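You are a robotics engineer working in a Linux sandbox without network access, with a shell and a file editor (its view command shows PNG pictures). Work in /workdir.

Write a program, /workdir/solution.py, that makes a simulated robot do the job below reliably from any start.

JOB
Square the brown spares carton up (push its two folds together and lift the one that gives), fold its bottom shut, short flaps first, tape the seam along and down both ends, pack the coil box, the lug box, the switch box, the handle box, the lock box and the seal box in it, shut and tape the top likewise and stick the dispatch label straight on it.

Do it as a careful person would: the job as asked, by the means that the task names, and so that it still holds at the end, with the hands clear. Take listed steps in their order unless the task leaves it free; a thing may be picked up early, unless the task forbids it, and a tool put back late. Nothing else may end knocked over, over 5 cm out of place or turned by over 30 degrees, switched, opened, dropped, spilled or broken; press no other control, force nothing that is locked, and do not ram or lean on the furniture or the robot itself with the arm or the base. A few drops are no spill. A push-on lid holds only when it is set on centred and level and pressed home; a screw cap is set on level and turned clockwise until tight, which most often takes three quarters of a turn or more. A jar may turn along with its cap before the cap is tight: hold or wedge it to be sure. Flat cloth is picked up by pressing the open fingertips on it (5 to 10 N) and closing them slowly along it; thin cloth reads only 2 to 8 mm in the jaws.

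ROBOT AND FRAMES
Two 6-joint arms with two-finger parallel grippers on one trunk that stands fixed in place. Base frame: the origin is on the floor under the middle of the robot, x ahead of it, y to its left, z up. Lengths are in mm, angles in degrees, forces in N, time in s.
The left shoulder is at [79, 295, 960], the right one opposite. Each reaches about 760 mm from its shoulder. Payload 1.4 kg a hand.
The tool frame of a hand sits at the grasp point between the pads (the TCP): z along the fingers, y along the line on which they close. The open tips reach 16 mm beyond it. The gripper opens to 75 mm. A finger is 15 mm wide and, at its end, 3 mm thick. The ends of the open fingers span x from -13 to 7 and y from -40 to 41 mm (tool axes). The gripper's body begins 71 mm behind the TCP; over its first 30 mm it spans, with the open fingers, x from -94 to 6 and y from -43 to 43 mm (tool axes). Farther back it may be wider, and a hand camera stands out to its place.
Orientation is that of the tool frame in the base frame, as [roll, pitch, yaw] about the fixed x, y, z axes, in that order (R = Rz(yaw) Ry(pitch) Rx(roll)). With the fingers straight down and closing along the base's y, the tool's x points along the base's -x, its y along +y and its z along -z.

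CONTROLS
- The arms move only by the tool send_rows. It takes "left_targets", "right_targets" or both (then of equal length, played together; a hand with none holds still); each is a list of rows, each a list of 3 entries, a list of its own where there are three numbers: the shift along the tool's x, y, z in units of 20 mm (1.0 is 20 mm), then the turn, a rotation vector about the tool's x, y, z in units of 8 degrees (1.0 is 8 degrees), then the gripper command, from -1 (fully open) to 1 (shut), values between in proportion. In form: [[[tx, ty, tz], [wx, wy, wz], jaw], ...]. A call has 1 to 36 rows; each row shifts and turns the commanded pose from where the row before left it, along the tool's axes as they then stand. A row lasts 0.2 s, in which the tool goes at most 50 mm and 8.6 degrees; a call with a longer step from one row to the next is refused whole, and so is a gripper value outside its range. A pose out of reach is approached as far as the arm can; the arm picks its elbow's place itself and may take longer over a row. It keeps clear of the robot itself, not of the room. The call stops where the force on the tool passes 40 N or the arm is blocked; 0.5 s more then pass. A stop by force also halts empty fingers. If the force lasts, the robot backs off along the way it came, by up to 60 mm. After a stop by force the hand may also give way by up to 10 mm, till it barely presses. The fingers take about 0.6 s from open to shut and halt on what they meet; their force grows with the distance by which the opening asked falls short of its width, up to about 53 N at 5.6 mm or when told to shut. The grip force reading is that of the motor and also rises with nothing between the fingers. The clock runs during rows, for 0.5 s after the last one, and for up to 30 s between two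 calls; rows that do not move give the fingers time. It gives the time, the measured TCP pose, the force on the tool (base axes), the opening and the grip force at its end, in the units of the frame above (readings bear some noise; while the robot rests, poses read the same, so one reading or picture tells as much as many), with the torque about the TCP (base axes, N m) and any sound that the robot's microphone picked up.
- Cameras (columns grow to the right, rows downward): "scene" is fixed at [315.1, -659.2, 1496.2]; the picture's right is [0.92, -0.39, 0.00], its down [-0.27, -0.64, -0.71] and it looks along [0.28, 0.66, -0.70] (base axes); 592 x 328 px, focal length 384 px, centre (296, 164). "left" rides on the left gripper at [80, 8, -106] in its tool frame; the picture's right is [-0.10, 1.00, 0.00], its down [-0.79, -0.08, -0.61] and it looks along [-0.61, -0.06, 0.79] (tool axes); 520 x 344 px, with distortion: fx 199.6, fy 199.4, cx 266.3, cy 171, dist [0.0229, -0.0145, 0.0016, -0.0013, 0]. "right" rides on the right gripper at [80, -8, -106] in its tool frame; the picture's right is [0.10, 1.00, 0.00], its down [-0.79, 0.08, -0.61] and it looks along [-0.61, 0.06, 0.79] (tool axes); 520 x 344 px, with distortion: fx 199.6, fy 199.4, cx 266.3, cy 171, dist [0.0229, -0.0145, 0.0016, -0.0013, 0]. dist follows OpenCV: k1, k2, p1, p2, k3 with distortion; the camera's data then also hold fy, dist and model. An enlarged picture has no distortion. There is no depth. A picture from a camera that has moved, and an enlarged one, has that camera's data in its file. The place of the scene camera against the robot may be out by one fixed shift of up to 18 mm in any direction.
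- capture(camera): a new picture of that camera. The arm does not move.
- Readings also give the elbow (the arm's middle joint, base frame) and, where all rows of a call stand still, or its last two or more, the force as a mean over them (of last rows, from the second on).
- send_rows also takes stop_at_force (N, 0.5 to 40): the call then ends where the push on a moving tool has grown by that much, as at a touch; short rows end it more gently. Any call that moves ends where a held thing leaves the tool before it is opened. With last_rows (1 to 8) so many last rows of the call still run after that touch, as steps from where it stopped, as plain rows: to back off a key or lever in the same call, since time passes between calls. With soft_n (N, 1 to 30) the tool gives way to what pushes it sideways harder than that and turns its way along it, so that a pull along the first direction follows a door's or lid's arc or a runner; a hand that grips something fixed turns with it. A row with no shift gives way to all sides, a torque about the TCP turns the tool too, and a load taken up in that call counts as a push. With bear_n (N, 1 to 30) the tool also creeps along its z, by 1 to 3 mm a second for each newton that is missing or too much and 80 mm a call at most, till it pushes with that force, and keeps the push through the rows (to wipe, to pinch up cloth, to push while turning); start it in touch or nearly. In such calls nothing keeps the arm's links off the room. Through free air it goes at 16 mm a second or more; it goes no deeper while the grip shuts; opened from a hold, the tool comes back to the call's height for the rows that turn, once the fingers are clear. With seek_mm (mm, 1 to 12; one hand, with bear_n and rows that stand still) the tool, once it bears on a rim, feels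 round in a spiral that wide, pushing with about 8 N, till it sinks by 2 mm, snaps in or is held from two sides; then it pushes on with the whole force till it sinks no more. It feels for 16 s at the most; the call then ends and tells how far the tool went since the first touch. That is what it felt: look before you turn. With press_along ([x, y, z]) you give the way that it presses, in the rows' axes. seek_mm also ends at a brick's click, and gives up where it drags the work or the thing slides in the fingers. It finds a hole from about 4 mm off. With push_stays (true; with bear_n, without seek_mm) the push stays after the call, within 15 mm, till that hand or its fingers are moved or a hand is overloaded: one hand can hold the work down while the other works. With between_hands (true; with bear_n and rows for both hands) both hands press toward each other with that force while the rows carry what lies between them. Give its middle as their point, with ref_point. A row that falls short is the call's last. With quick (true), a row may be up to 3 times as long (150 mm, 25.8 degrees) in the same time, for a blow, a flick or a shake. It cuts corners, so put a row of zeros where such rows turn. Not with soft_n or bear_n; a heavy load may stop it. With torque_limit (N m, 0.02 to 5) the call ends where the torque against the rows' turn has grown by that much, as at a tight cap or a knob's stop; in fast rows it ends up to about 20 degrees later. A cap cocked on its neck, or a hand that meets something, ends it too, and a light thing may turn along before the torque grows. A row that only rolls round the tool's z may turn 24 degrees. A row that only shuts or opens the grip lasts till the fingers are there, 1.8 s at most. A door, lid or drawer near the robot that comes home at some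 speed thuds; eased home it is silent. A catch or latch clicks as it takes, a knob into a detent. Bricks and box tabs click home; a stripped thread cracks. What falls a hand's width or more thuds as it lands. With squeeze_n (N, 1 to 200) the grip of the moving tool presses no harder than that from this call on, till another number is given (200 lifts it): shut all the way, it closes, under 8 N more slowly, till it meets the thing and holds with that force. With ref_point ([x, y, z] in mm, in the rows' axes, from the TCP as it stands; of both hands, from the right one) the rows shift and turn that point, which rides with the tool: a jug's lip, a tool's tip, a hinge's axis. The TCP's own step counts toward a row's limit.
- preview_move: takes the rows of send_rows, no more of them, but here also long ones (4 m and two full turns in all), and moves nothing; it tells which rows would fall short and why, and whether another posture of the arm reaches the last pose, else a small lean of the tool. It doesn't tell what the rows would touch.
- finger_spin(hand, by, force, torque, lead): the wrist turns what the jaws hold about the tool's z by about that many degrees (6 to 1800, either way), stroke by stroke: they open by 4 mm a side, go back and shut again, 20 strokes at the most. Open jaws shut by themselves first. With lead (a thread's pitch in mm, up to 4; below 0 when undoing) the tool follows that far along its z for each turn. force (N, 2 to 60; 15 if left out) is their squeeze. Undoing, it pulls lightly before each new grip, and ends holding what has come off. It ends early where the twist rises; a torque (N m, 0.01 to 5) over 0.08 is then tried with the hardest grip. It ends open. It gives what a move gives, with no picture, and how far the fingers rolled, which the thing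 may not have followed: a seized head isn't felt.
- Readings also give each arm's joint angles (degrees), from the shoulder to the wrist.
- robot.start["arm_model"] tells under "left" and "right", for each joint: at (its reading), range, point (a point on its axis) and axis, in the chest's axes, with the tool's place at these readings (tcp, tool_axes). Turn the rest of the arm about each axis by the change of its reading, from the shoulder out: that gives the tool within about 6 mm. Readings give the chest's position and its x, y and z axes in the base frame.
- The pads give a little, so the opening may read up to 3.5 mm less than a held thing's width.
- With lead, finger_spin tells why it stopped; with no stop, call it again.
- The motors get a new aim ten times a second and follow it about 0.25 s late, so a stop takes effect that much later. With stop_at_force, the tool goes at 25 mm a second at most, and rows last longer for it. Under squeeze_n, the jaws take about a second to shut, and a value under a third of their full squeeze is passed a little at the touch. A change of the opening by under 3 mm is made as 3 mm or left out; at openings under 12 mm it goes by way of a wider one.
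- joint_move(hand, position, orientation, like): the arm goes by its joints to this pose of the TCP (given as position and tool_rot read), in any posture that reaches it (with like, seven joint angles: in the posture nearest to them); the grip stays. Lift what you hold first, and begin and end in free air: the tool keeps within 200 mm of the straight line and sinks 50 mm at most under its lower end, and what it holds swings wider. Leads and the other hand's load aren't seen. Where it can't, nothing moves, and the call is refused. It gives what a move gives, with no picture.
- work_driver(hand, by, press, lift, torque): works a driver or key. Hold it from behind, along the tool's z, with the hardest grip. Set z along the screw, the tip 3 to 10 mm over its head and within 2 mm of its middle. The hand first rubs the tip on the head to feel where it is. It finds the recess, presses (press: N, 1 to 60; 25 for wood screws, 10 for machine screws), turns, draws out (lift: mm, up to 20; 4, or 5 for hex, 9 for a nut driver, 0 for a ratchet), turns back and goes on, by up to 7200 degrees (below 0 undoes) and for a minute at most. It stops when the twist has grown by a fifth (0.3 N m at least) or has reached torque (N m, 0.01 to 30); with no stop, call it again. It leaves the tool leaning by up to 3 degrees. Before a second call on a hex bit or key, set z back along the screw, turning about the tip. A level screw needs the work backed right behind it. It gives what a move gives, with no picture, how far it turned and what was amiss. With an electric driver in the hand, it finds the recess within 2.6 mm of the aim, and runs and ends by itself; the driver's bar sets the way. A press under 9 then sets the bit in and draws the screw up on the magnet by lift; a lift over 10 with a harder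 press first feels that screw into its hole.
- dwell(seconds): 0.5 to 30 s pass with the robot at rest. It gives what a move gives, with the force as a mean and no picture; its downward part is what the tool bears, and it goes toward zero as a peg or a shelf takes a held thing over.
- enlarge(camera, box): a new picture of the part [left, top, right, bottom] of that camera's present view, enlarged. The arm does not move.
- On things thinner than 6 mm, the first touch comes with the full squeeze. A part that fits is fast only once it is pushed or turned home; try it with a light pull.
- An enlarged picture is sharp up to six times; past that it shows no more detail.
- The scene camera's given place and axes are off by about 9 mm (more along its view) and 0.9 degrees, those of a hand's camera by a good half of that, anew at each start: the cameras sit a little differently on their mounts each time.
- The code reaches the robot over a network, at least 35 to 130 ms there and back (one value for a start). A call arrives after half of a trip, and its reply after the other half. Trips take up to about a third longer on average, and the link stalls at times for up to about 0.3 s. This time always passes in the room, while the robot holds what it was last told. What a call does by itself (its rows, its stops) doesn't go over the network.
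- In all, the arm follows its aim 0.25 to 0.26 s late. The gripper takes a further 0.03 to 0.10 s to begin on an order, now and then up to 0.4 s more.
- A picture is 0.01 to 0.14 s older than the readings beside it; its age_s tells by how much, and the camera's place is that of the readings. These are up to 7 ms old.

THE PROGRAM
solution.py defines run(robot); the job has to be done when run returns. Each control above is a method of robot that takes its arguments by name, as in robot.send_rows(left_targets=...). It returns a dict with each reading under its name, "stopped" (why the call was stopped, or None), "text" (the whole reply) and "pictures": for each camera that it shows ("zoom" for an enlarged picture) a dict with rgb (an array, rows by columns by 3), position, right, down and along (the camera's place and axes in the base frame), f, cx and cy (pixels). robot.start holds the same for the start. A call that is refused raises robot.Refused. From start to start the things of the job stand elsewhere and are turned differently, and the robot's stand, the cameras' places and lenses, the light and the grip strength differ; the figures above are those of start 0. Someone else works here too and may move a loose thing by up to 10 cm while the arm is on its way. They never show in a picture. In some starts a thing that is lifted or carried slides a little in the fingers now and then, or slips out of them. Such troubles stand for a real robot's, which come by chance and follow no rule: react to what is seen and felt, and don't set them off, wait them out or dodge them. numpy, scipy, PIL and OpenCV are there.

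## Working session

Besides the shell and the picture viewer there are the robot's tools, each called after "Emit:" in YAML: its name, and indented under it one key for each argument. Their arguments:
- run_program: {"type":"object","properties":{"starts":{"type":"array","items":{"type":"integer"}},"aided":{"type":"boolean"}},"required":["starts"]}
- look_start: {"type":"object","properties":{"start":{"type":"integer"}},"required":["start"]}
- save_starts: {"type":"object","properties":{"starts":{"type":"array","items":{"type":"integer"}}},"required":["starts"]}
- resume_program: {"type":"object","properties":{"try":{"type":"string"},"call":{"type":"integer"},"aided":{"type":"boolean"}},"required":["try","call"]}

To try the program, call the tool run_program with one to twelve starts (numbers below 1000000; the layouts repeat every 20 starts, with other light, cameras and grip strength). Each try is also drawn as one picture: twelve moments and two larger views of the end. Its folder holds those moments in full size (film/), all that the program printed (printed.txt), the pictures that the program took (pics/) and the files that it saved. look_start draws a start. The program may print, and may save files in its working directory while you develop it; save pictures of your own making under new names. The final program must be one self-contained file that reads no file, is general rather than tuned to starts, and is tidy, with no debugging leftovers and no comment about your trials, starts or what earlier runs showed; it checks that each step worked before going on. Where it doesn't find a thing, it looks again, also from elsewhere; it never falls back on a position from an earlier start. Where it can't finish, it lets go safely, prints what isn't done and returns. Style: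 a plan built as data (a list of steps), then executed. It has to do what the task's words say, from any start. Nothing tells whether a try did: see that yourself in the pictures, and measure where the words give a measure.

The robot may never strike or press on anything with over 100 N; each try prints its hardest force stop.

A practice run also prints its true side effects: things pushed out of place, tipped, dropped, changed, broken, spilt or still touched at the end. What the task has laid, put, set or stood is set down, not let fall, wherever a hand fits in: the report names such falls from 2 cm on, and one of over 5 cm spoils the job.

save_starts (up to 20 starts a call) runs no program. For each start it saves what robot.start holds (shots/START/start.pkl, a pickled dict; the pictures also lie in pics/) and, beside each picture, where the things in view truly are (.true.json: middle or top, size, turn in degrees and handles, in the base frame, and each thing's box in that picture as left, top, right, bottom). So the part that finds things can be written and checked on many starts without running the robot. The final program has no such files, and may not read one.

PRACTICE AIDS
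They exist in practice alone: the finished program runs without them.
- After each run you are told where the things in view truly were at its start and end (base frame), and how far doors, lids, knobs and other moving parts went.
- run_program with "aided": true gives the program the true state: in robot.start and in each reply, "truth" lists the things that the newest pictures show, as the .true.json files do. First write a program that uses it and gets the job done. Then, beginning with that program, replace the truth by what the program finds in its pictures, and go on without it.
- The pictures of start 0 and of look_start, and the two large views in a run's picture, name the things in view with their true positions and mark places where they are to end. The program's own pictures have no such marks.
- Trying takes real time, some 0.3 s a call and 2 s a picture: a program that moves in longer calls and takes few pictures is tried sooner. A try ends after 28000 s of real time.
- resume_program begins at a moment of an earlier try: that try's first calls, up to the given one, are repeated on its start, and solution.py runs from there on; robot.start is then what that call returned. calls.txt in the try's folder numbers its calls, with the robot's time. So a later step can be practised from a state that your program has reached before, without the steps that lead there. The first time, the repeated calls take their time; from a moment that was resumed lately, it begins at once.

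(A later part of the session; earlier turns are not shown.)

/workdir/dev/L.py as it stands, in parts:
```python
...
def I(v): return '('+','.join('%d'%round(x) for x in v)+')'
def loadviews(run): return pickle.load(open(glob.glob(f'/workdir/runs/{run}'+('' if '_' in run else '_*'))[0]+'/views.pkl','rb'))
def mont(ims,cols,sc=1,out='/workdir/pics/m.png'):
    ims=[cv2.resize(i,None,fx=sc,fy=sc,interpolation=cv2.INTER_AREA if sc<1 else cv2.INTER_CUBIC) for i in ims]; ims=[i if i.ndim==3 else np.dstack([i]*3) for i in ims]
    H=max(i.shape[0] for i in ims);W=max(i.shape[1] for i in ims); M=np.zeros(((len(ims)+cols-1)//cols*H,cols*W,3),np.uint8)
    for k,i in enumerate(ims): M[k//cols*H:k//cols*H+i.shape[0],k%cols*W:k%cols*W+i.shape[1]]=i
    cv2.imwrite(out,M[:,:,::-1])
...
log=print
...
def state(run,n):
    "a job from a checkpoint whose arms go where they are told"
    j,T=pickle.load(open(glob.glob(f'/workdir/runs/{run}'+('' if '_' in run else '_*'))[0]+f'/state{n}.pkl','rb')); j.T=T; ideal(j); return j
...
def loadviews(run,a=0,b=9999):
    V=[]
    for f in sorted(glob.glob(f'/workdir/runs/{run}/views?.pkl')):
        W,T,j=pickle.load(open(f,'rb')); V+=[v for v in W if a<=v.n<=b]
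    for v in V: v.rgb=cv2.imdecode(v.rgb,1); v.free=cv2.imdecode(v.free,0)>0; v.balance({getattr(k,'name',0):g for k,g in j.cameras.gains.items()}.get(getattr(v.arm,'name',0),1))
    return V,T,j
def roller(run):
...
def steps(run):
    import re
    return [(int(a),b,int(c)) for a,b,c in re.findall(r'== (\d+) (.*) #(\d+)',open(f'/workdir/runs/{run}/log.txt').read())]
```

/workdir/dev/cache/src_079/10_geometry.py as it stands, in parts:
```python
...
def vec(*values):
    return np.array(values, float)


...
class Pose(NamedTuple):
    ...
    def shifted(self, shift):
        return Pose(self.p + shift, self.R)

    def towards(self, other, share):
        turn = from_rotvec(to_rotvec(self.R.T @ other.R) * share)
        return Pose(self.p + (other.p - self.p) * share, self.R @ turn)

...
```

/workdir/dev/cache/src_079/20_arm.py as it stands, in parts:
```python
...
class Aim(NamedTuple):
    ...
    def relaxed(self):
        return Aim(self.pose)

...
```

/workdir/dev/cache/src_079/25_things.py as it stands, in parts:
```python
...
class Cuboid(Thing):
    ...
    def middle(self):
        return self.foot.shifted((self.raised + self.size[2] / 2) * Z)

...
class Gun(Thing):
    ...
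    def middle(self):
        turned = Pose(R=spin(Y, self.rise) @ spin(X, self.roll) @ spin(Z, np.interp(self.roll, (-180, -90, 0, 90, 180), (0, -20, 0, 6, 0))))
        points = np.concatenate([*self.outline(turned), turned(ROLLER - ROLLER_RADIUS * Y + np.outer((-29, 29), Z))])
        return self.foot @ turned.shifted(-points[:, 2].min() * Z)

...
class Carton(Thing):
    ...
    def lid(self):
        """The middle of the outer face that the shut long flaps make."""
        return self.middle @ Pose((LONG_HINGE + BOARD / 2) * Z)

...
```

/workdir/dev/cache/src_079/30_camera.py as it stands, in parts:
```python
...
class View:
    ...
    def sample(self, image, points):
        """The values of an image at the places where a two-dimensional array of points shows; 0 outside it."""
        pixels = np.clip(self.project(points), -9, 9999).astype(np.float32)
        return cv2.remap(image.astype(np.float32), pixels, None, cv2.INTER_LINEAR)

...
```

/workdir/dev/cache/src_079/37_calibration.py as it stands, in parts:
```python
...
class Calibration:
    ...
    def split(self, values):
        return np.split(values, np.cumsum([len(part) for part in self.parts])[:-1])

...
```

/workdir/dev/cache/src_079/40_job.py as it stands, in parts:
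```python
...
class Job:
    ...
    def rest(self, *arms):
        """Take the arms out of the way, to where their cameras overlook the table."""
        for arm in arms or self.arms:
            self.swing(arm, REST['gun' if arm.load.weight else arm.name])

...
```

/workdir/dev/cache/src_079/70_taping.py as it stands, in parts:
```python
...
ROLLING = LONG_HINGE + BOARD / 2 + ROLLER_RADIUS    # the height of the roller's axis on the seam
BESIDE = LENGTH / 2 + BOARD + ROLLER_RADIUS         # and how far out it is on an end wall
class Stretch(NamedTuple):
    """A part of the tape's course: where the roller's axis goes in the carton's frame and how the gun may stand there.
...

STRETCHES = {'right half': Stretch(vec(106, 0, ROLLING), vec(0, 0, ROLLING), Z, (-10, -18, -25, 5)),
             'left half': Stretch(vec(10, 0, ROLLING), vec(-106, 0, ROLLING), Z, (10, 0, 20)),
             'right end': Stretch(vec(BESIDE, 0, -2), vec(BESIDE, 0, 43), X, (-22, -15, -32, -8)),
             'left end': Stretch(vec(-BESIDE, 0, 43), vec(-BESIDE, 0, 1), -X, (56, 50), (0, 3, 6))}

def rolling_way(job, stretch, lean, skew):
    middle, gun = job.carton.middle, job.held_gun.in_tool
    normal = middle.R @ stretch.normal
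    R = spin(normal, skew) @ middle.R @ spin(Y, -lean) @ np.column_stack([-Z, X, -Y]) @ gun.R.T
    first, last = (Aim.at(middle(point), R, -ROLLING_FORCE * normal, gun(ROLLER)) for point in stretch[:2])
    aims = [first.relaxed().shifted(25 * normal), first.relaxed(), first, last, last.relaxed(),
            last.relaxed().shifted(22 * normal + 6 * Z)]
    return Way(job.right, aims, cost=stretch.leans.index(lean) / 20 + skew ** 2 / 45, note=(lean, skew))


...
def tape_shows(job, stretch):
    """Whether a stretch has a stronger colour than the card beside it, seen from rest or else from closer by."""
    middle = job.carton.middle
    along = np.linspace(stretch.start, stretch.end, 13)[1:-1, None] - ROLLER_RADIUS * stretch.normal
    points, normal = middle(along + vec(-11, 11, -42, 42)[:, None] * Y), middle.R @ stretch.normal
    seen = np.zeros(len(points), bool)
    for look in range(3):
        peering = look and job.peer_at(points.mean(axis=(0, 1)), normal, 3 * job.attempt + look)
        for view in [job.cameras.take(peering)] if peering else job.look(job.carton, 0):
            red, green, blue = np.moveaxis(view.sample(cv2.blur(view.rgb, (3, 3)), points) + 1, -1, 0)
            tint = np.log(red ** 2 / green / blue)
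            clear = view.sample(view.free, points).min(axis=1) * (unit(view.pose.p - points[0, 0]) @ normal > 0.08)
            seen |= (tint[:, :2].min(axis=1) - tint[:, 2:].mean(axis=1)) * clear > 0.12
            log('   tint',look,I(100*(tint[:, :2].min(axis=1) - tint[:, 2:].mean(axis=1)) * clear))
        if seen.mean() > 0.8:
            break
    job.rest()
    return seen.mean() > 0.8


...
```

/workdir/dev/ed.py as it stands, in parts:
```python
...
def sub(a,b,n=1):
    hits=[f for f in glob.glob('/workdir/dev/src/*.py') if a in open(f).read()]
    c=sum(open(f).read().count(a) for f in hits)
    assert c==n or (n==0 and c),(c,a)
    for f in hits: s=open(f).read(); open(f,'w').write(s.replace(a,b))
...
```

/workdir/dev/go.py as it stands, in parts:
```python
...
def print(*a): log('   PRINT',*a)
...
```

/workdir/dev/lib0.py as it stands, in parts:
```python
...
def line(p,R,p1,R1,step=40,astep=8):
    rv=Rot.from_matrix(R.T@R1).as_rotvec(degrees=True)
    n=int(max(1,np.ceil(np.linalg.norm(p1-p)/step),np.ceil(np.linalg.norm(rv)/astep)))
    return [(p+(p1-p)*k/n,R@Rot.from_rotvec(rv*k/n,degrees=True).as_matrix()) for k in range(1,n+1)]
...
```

View /workdir/pics/m.png

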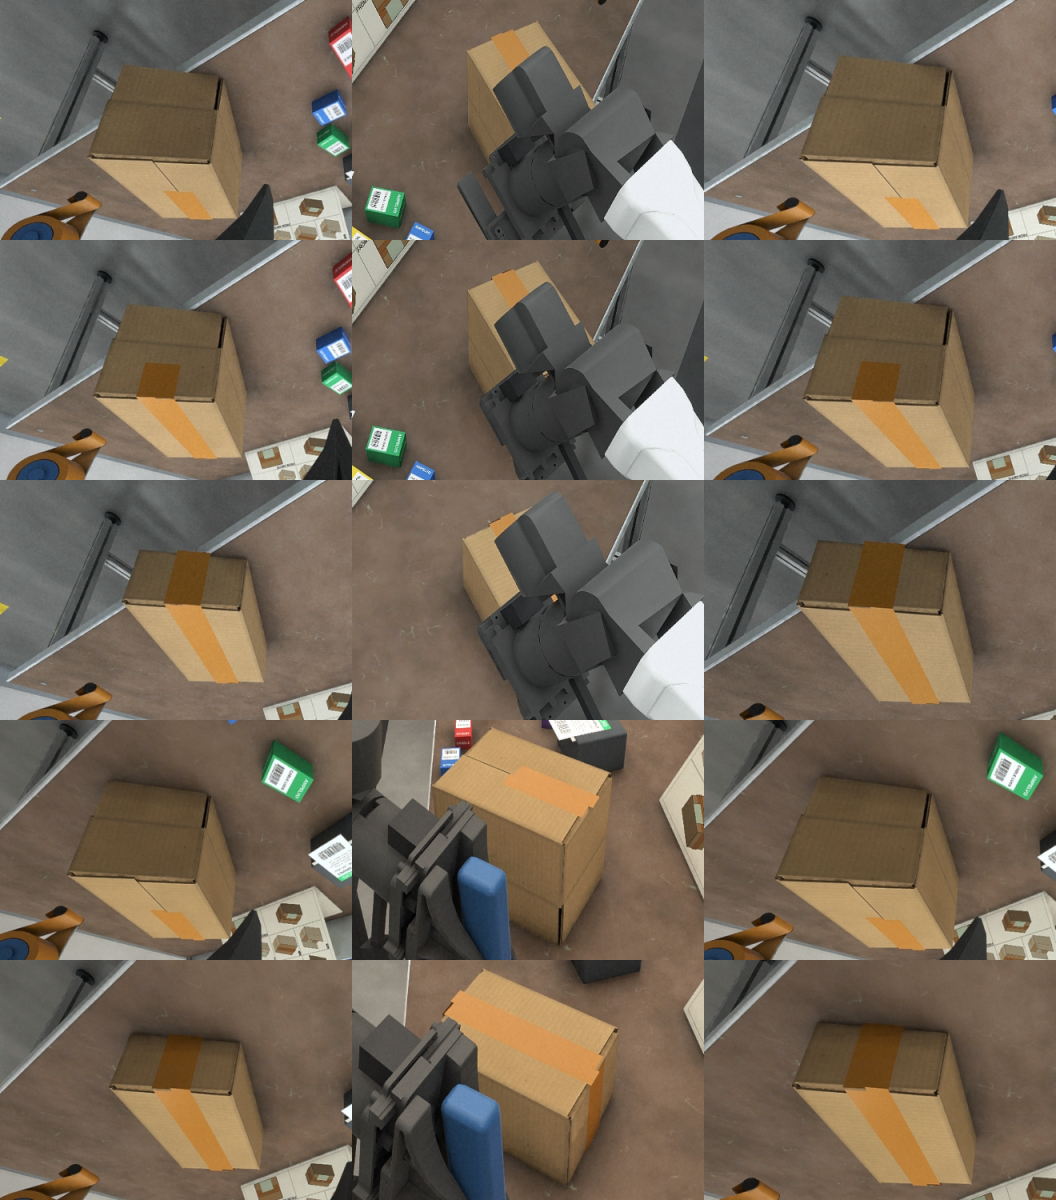

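```bash
cd /workdir/dev; cat > y_.py <<'E'
exec(open('L.py').read())
import re
ims=[]
for run,ks in (('079_start40',(11,12,30,31)),('079_start50',(11,12)),('079_start51',(11,12,30,31))):
    S=steps(run); V,T,j=loadviews(run); R=roller(run)
    for k in ks:
        a=max(c for a,_,c in S if a==k); b=min(c for a,_,c in S if a==k+1); c=state(run,b).carton
        P=[R[n][0] for n in range(a,b) if n in R and abs(R[n][0][1])<30 and R[n][0][2]<70]
        x,y=np.meshgrid(np.arange(-130,130,.5),np.arange(35,-35,-.5)); pts=c.lid(np.stack([x,y,0*x],-1))
        for v in [v for v in V if v.n<=b][-2:]:
            im=np.uint8(v.sample(v.rgb,pts)).copy()
            for t in range(-120,121,10): cv2.line(im,(2*t+260,0),(2*t+260,20 if t%50==0 else 10),(0,0,255))
            for p in (P[0],P[-1]): cv2.circle(im,(int(2*p[0]+260),70),3,(255,255,255),-1)
            ims.append(im)
        print(run,k,I(P[0]),I(P[-1]))
mont(ims,2,.8)
E
python3 y_.py; grep -A3 "== 11" ../runs/072_start29/log.txt | cut -c1-150; ls ../runs/072_start29 | grep -v state
```

```text
079_start40 11 (102,2,65) (-2,2,65)
079_start40 12 (10,-1,65) (-105,-3,65)
079_start40 30 (106,0,65) (1,1,65)
079_start40 31 (9,0,65) (-104,-3,65)
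079_start50 11 (109,8,65) (-2,4,65)
079_start50 12 (9,3,65) (-102,0,65)
079_start51 11 (108,8,65) (0,4,66)
079_start51 12 (13,3,65) (-104,1,64)
079_start51 30 (112,1,65) (5,3,65)
079_start51 31 (12,1,65) (-105,-1,64)
== 11 tape the right half of the bottom  #267
  !! 289 553.7 {'heard': 'snap'}
   tint 0 (0,0,0,0,0,0,0,0,0,0,0)
   tint 0 (69,69,69,71,71,73,73,74,74,75,72)
calls.txt
film.png
log.pkl
log.txt
printed.txt
solution.py
```

View /workdir/pics/m.png

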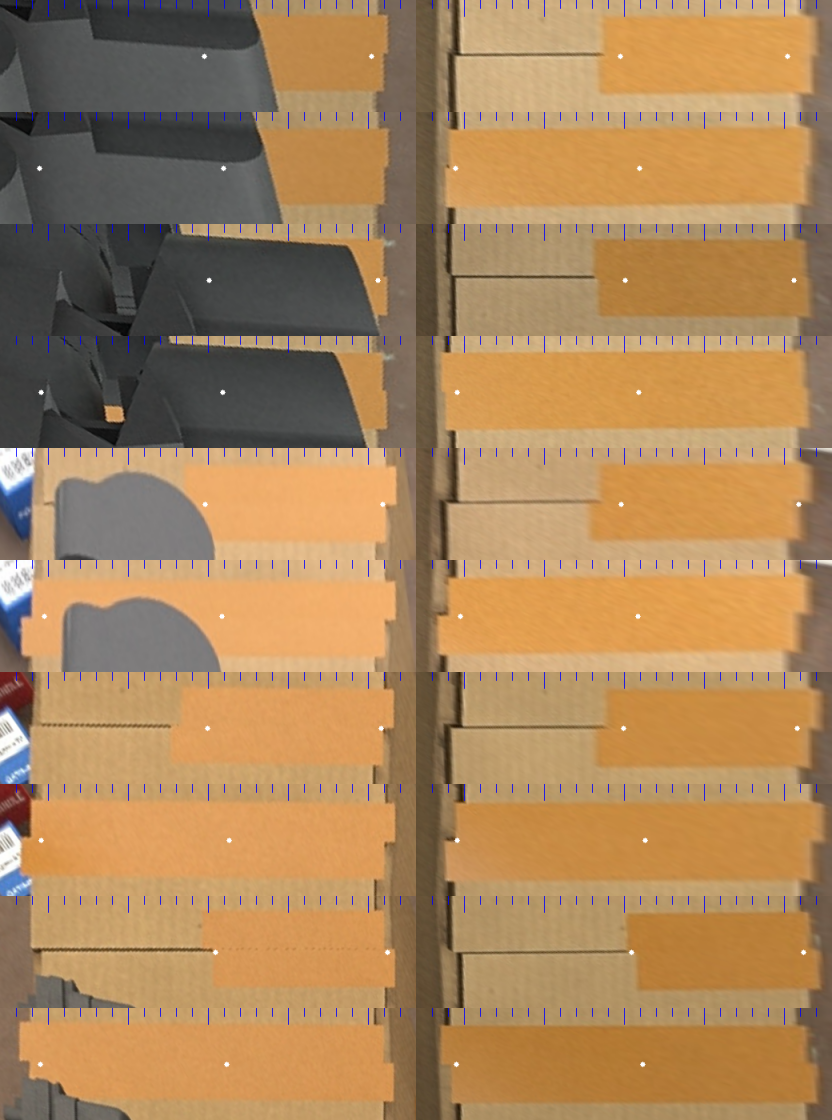

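```bash
cd /workdir/dev; cat > y_.py <<'E'
exec(open('L.py').read())
O={}
for d in sorted(glob.glob('/workdir/runs/07*_start*/log.pkl')):
    run=d.split('/')[3]; S=steps(run); R=None
    for (k,name,a),(_,_,b) in zip(S,S[1:]+[(0,0,9999)]):
        if k in (12,13,14,31,32,33) and 'tape' in name:
            R=R or roller(run); P=[R[n][0] for n in range(a,b) if n in R and abs(R[n][0][1])<30 and R[n][0][2]<72 and abs(R[n][0][0])<135]
            if P: O.setdefault(k,[]).append(I(P[0])+I(P[-1]))
for k in sorted(O): print(k,' '.join(O[k]))
E
python3 y_.py
```

```text
12 (11,5,65)(-103,4,65) (13,6,65)(-102,2,64) (12,2,65)(-104,4,65) (12,2,65)(-104,-4,65) (15,-5,65)(-105,-2,64) (12,0,65)(-102,0,64) (17,-1,65)(-101,-2,64) (-5,2,66)(-107,0,65) (11,2,65)(-103,1,65) (12,0,65)(-128,-20,40) (10,8,65)(-105,4,65) (6,-2,65)(-106,0,64) (12,-1,65)(-102,0,65) (9,0,64)(-104,1,64) (9,3,65)(-110,2,64) (10,-1,65)(-105,-3,65) (9,3,65)(-102,0,65) (13,3,65)(-104,1,64)
13 (129,7,-4)(128,6,42) (127,1,-3)(127,-1,43) (127,0,-4)(127,2,41) (127,-2,-6)(127,3,44) (128,6,-3)(128,6,48) (127,-1,-7)(129,-1,42) (127,-1,-29)(127,-1,31) (129,2,-2)(130,0,46) (129,-1,-6)(128,1,40) (130,7,0)(129,2,47) (129,2,1)(126,0,42) (130,2,-4)(129,-1,45) (125,9,-3)(126,5,42) (127,5,-3)(126,5,47) (129,3,-2)(130,1,46) (130,4,-8)(130,2,42)
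14 (-124,-1,45)(-124,-3,26) (-124,-1,43)(-125,0,-2) (-125,6,42)(-125,6,-1) (-125,1,47)(-125,0,-4) (-125,0,46)(-125,-1,-1) (-124,2,39)(-123,6,-2) (-125,6,41)(-124,3,0) (-123,3,41)(-124,7,-1) (-126,-4,43)(-124,-5,-4) (-123,1,38)(-123,2,-2) (-123,0,44)(-123,-2,-1) (-123,0,36)(-124,7,-3) (-125,-2,43)(-126,1,-2) (-126,4,40)(-126,8,-2) (-122,2,41)(-122,4,1) (-123,5,43)(-122,5,-1)
31 (13,4,65)(-103,2,64) (6,1,65)(-103,-2,65) (3,2,64)(-106,2,64) (9,0,65)(-104,-3,65) (12,1,65)(-105,-1,64)
32 (129,10,-5)(128,8,44) (128,8,-4)(130,9,43) (126,0,-3)(126,4,44) (127,4,-1)(126,6,43) (128,15,4)(127,20,51) (128,1,0)(128,2,43)
33 (-124,-2,44)(-127,-13,-6) (-125,2,44)(-126,3,-1) (-125,5,38)(-126,2,-3) (-126,-1,34)(-125,0,-2) (-125,6,43)(-123,6,-2)
```

```bash
cd /workdir/dev; cat > y_.py <<'E'
exec(open('L.py').read())
import re
ims=[]
for run,ks in (('079_start40',(13,14)),('079_start50',(13,14)),('079_start51',(13,14))):
    S=steps(run); V,T,j=loadviews(run); R=roller(run)
    for k in ks:
        a=max(c for a,_,c in S if a==k); b=min(c for a,_,c in S if a==k+1); c=state(run,b).carton
        P=[R[n][0] for n in range(a,b) if n in R and abs(R[n][0][1])<30 and R[n][0][2]<70 and abs(R[n][0][0])<135]
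        z,y=np.meshgrid(np.arange(-60,70,.5),np.arange(45,-45,-.5)); pts=c.middle(np.stack([0*z+(113.5 if k==13 else -113.5),y,z],-1))
        for v in [v for v in V if v.n<=b][-3:]:
            im=np.uint8(v.sample(v.rgb,pts)).copy()
            for t in range(-60,71,10): cv2.line(im,(2*t+120,0),(2*t+120,20 if t%50==0 else 10),(0,0,255))
            for p in (P[0],P[-1]): cv2.circle(im,(int(2*p[2]+120),90),3,(255,255,255),-1)
            ims.append(im)
        print(run,k,I(P[0]),I(P[-1]))
mont(ims,6,.7)
E
python3 y_.py; for s in 40 50 51 34 56; do grep -A6 -E "== (1[1-4]|3[0-3]) " ../runs/079_start$s/log.txt | grep -E "==|tint" | cut -c1-70 | grep -v "(0,0,0,0,0,0,0,0,0,0,0)" | awk '/==/{printf "\n%s ",$2; next}{printf "%s%s ",$2,$3}'; done | grep "(" 
```

```text
079_start40 13 (127,5,-3) (126,5,47)
079_start40 14 (-126,4,40) (-126,8,-2)
079_start50 13 (129,3,-2) (130,1,46)
079_start50 14 (-122,2,41) (-122,4,1)
079_start51 13 (130,4,-8) (130,2,42)
079_start51 14 (-123,5,43) (-122,5,-1)
11 0(69,70,71,73,71,70,73,69,73,70,72) 
12 0(71,70,70,68,70,68,68,65,63,60,57) 
13 1(80,79,78,78,78,77,77,76,78,78,79) 
14 0(117,118,110,117,118,106,116,119,111,111,111) 
30 0(70,74,70,71,76,75,76,74,76,78,79) 
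31 0(72,76,73,75,73,71,70,67,66,64,60) 
32 1(109,114,117,114,115,113,114,115,113,114,117) 
33 0(118,129,122,117,109,127,111,111,125,120,117) 
11 0(42,42,0,0,0,0,43,41,41,0,0) 0(70,66,69,69,70,72,70,69,72,71,70) 
12 0(69,69,70,67,69,69,70,64,69,67,65) 
13 0(0,0,0,0,0,63,65,61,58,56,53) 1(88,88,86,82,83,83,83,83,85,86,96) 
14 0(117,120,108,114,111,106,111,113,108,112,112) 
11 0(41,41,38,38,36,37,33,35,35,35,33) 0(70,69,72,70,74,72,72,72,72,72,70) 
12 0(33,32,33,34,35,33,32,39,40,41,45) 0(71,71,69,71,70,68,64,62,56,50,46) 
13 0(93,96,91,92,90,86,87,89,93,85,82) 
14 0(124,121,127,127,124,119,116,122,125,122,121) 
30 0(44,44,42,41,40,39,39,40,40,36,36) 0(77,76,79,78,75,78,80,76,81,82,49) 
31 0(79,80,79,83,75,77,75,73,65,63,60) 
32 0(95,92,98,95,96,101,98,100,101,95,103) 
33 0(106,106,105,105,107,101,101,106,106,105,112) 
11 0(73,69,69,70,69,70,67,69,67,68,69) 
12 0(68,68,66,66,65,65,63,60,56,52,46) 
11 0(34,27,26,24,21,20,18,18,16,14,11) 
12 0(10,10,8,8,6,6,5,6,7,7,10) 
```

View /workdir/pics/m.png

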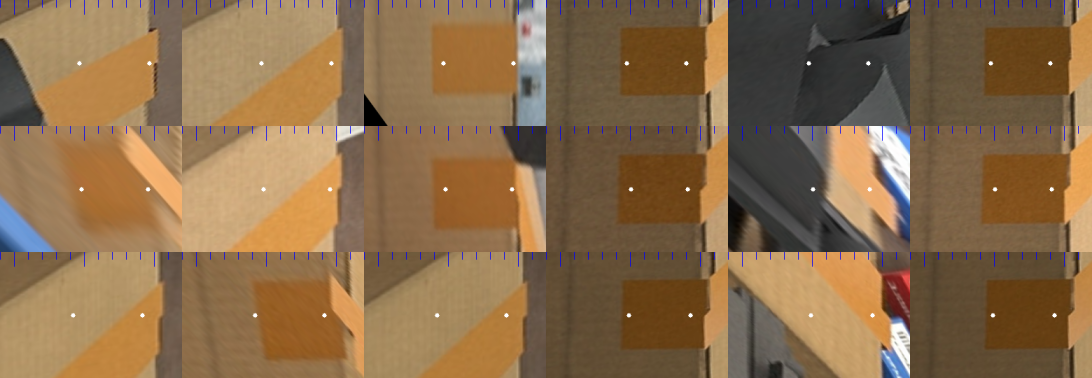

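```bash
cd /workdir/dev; cat ed.py; cat > y_.py <<'E'
from ed import *
sub("""STRETCHES = {'right half': Stretch(vec(106, 0, ROLLING), vec(0, 0, ROLLING), Z, (-10, -18, -25, 5)),
             'left half': Stretch(vec(10, 0, ROLLING), vec(-106, 0, ROLLING), Z, (10, 0, 20)),
             'right end': Stretch(vec(BESIDE, 0, -2), vec(BESIDE, 0, 43), X, (-22, -15, -32, -8)),
             'left end': Stretch(vec(-BESIDE, 0, 43), vec(-BESIDE, 0, 1), -X, (56, 50), (0, 3, 6))}""",
"""STRETCHES = {'right half': Stretch(vec(102, 0, ROLLING), vec(-5, 0, ROLLING), Z, (-10, -18, -25, 5)),
             'left half': Stretch(vec(10, 0, ROLLING), vec(-103, 0, ROLLING), Z, (10, 0, 20)),
             'right end': Stretch(vec(BESIDE, 0, 2), vec(BESIDE, 0, 40), X, (-22, -15, -32, -8)),
             'left end': Stretch(vec(-BESIDE, 0, 42), vec(-BESIDE, 0, 3), -X, (56, 50), (0, 3, 6))}""")
sub("""    aims = [first.relaxed().shifted(25 * normal), first.relaxed(), first, last, last.relaxed(),
            last.relaxed().shifted(22 * normal + 6 * Z)]
""","""    touch = first.towards(last, 0.06).relaxed()    # well off the edge, over which the roller would run away
    aims = [touch.shifted(25 * normal), touch, first, last, last.relaxed(), last.relaxed().shifted(22 * normal + 6 * Z)]
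""")
sub("np.linspace(stretch.start, stretch.end, 13)[1:-1, None]","np.linspace(stretch.start, stretch.end, 9)[:, None]")
sub("""        if seen.mean() > 0.8:
            break
    job.rest()
    return seen.mean() > 0.8
""","""        if seen.all():
            break
    job.rest()
    return (~seen).sum() <= job.attempt    # what has been rolled twice may stay hidden in places
""")
E
python3 y_.py; sed -n 1,135p src/60_carton.py; for s in 32 34 40 47 49 50 51 53 56 57; do awk '/^== 3 /{exit} /seen/{printf "%s ",$2}' ../runs/079_start$s/log.txt | tr ' ' '\n' | uniq | tr '\n' ' '; echo; done
```

```text
import glob
def sub(a,b,n=1):
    hits=[f for f in glob.glob('/workdir/dev/src/*.py') if a in open(f).read()]
    c=sum(open(f).read().count(a) for f in hits)
    assert c==n or (n==0 and c),(c,a)
    for f in hits: s=open(f).read(); open(f,'w').write(s.replace(a,b))
def redef(start,new):
    "replace the def/class that begins with `start` (with its indentation)"
    hits=[f for f in glob.glob('/workdir/dev/src/*.py') if '\n'+start in open(f).read()]; assert len(hits)==1,(hits,start)
    L=open(hits[0]).read().split('\n'); ii=[i for i,l in enumerate(L) if l.startswith(start)]; assert len(ii)==1; i=ii[0]; ind=len(start)-len(start.lstrip()); j=i+1
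    while j<len(L) and (not L[j].strip() or len(L[j])-len(L[j].lstrip())>ind): j+=1
    if new:
        while not L[j-1].strip(): j-=1
    open(hits[0],'w').write('\n'.join(L[:i]+(new.strip('\n').split('\n') if new else [])+L[j:]))
# ------------------------------------------------------------------------------------------ erecting the carton

ACROSS = -90.0      # the carton's yaw for most of the work
CREASE_TIME = 12    # seconds for which a crease is held to make it set
SPRING_BACK = 0.6   # the share of its fold that a crease keeps then
# Where the hands reach the carton best at each stage, and how far its middle has to be from the table's edge.
STATIONS = {'opening': (Carton(390, -230, ACROSS), 75),
            'turning': (Carton(400, -145, ACROSS, 90), 95),
            'packing': (Carton(385, -65, ACROSS, 90, False, 90), 85),
            'taping': (Carton(428, -140, -34, 90, False, 90, 90, 90, 90, 90), 85)}


def see_carton(job, guesses=(), **steps):
    """Look at the carton from rest and fit its place and the named angles: near the guesses, or else farther afield."""
    job.rest()
    afield = list(itertools.product(range(-80, 81, 40), range(-80, 81, 40), (-25, 0, 25)))
    for margin, shifts in ((70, [ZERO]), (220, afield)):
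        evidence = Evidence(job.look(job.carton, margin), 'carton', 'table pale dark')
        fits = [evidence.fit([guess.moved_to(guess.x + x, guess.y + y, guess.yaw + turn) for x, y, turn in shifts],
                             rounds=3, x=12, y=12, yaw=4, **steps) for guess in (job.carton, *guesses)]
        carton = evidence.fit(fits, x=12, y=12, yaw=4, **steps)
        if evidence.support(carton) > 0.8 and carton.is_near(job.carton, margin - 20, 180):
            job.things['carton'] = carton
            return carton
    raise Trouble('the carton is not in view')


def see_carried(job, guesses=()):
    """Look at the carton after it has been carried; while it is empty, it may have swung round between the fingertips."""
    onward = job.carton.tipped()
    swung = [onward.tipped().tipped()] + [onward] * onward.lying
    return see_carton(job, [*guesses, *swung * (job.carton.is_rigid and not job.packed)])


def suitability(job, station, near):
    """How much room there is for a station's work, boxes aside, where a thing stands; far below 0 if there is none."""
    place, trial = STATIONS[station][0].moved_to(near.x, near.y, near.yaw), copy(job)
    fixtures = {'gun': job.gun_place, **{name: job.things[name] for name in ('feeder', 'label', 'card')}}
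    trial.things, trial.held_gun, shapes, ways = {**fixtures, 'carton': place}, HeldGun(Pose()), [place], []
    if station == 'opening':
        shapes += [place.bent(90), place.bent(145), slid(job.carton, place, 0.5), slid(job.carton, place, 0.8)]
        ways = [([way for way in opening_ways(trial, 0) if way.arm is arm], ['carton']) for arm in job.arms]
    if station == 'taping':
        ways = [(peeling_ways(trial, fixtures['label']), ['feeder', 'label']), ([rubbing_way(trial, 0)], ['carton'])]
        ways += [(rolling_ways(trial, stretch), ['carton', 'gun']) for stretch in STRETCHES.values()]
    room = min(fixture.room([shape.hull for shape in shapes]) for fixture in fixtures.values())
    return min([1, 0.5 + room / 50 - 9 * (room < 4)] + [2 * trial.merit(*each) for each in ways])


def choose_station(job, station):
    """The place on the table nearest to the best one that is still suitable if it is missed a little."""
    wanted, inset = STATIONS[station]
    spots = [(max(wanted.x + x, job.edge + inset), wanted.y + y) for x in range(0, -75, -10) for y in range(-70, 50, 10)]
    best, best_worth = None, -np.inf
    for detour, x, y in sorted({(norm(vec(x - wanted.x, y - wanted.y)) / 100, x, y) for x, y in spots}):
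        if 1 - detour > best_worth:
            worth = min(suitability(job, station, Thing(x + miss, y - miss, wanted.yaw)) for miss in (-8, 8)) - detour
            if worth > best_worth:
                best, best_worth = wanted.moved_to(x, y, wanted.yaw), worth
    return best


def is_at_station(job, station, length, angle):
    carton, place = job.carton, job.stations[station]
    return carton.is_near(place, 8, 3) or carton.is_near(place, length, angle) and suitability(job, station, carton) > -5


def slid(carton, goal, share):
    """The flat carton on its way to a goal: it comes away from the things behind it before it goes sideways."""
    y = carton.y + share * min(share, 1) * (goal.y - carton.y)
    return replace(carton.towards(goal, share), y=y, yaw=carton.towards(goal, min(share, 1)).yaw)


def slide_ways(job, share):
    """Ways to draw the flat carton a share of the way to its station with a fingertip of each hand."""
    feet = [slid(job.carton, job.stations['opening'], each).foot for each in np.linspace(0, share, 5)]
    for arm, along, near, lean in itertools.product(job.arms, (60, 90, 115, 140), (40, -20, -55, -95), (0, 10, 25, 40, 55)):
        spot = vec(-arm.side * along - 25, near, 2 * BOARD)
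        if min(foot(spot)[0] for foot in feet) < job.edge + 15:
            continue
        R = feet[0].R.T @ fingers(bearing(arm, feet[0](spot)), lean)
        drag = (feet[-1](spot) - feet[0](spot)) / (norm(feet[-1](spot) - feet[0](spot)) + 5)
        touch, end = (Aim.against(foot(spot), foot.R @ R, -Z, 7) for foot in (feet[0], feet[-1]))
        stroke = [Aim.against(foot(spot), foot.R @ R, -Z, 7, 5.5 * drag) for foot in feet]
        aims = [touch.relaxed().shifted(50 * Z), touch.relaxed(), touch, *stroke, end, end.relaxed(),
                end.relaxed().shifted(50 * Z)]
        yield Way(arm, aims, cost=lean / 150 + abs(abs(spot[0]) - 120) / 150)


def slide_flat(job):
    """The fingers go a little farther than the carton is to go, since it creeps back under them."""
    carton, goal = see_carton(job), job.stations['opening']
    creep = min(25 / (carton.foot.distance(goal.foot) @ (1, 2) + 1), 0.6)
    pairs = (job.choose_pair(slide_ways(job, share), ['carton']) for share in (1 + creep, 1, 0.6))
    pair = needed(next(filter(None, pairs), None), 'slide the carton')
    job.begin(*pair)
    job.follow(pair, 1, speed=14)
    job.things['carton'] = slid(carton, goal, 0.9)


def flat_in_place(job):
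    see_carton(job)
    return is_at_station(job, 'opening', 25, 6 + job.attempt)


def wedge_ways(job, pushes):
    """Ways for the left fingertips to lie on the table against the left fold and meet some pushes there."""
    carton, inward = job.carton, job.carton.foot.R[:, 0]
    crease = carton.foot((-WIDTH / 2 * cos(carton.corner) - LENGTH / 2 - 2, 0, 2))
    for toe in (0, 12, 25):
        R = fingers(carton.yaw + toe, 45, 90)
        aims = [Aim.at(crease - 20 * inward + 35 * Z, R), Aim.at(crease - 15 * inward, R), Aim.at(crease, R, -1 * Z)]
        yield Way(job.left, aims + [Aim.at(crease, R, push * inward - (3 + push / 4) * Z) for push in pushes], cost=toe / 100)


def opening_ways(job, force):
    """Ways to hold the left fold while the right one is pushed towards it and lifted.

    The push only opens the carton if it meets the lower layer on the left and the upper one on the right,
    so the right fingers lean back a little.
    """
    carton, along = job.carton, job.carton.foot.R[:, 0]
    stages = [(2, 10), (9, 12), (9, force), (14, 20), (20, 12), (40, 7), (60, 5), (80, 4), (98, 4)]    # angle, push
    if carton.corner > 9:
        stages = [(carton.corner, 1)] + [stage for stage in stages if stage[0] > carton.corner + 5]
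    yield from wedge_ways(job, [push for _, push in stages])
    pivot = carton.foot((LENGTH / 2 - WIDTH / 2 * cos(carton.corner)) * X)
    tips = [pivot + (WIDTH * cos(angle) + 5 + 6 * sin(angle)) * along + max(0.85 * WIDTH * sin(angle) - 3, 1) * Z
            for angle, _ in stages]
    for lean in (0, 10, 20):
        R = spin(along, lean) @ fingers(carton.yaw + 180, -4, -90)
        part = TIP + 9 * min(lean, 1) * X
        aims = [Aim.at(tips[0] + shift, R, part=part) for shift in (20 * along + 35 * Z, 20 * along, ZERO)]
        aims += [Aim.at(tip, R, -push * along, part) for tip, (_, push) in zip(tips, stages)]
        yield Way(job.right, aims, cost=lean / 100)
(518,-118,-70) (458,-219,-84) (450,-223,-86) 
(463,-336,-60) (403,-251,-81) (389,-229,-90) 
(501,-143,-76) (429,-226,-87) 
(432,-163,-90) (384,-245,-87) 
(490,-312,-77) (360,-257,-86) 
(424,-289,-73) (320,-244,-87) 
(493,-209,-100) (418,-233,-100) (395,-235,-97) (378,-239,-95) 
(399,-225,-60) (394,-216,-95) (366,-235,-92) 
(478,-236,-76) (397,-231,-86) 
(568,-244,-74) (410,-234,-80) (401,-234,-82) (402,-234,-82) 
```

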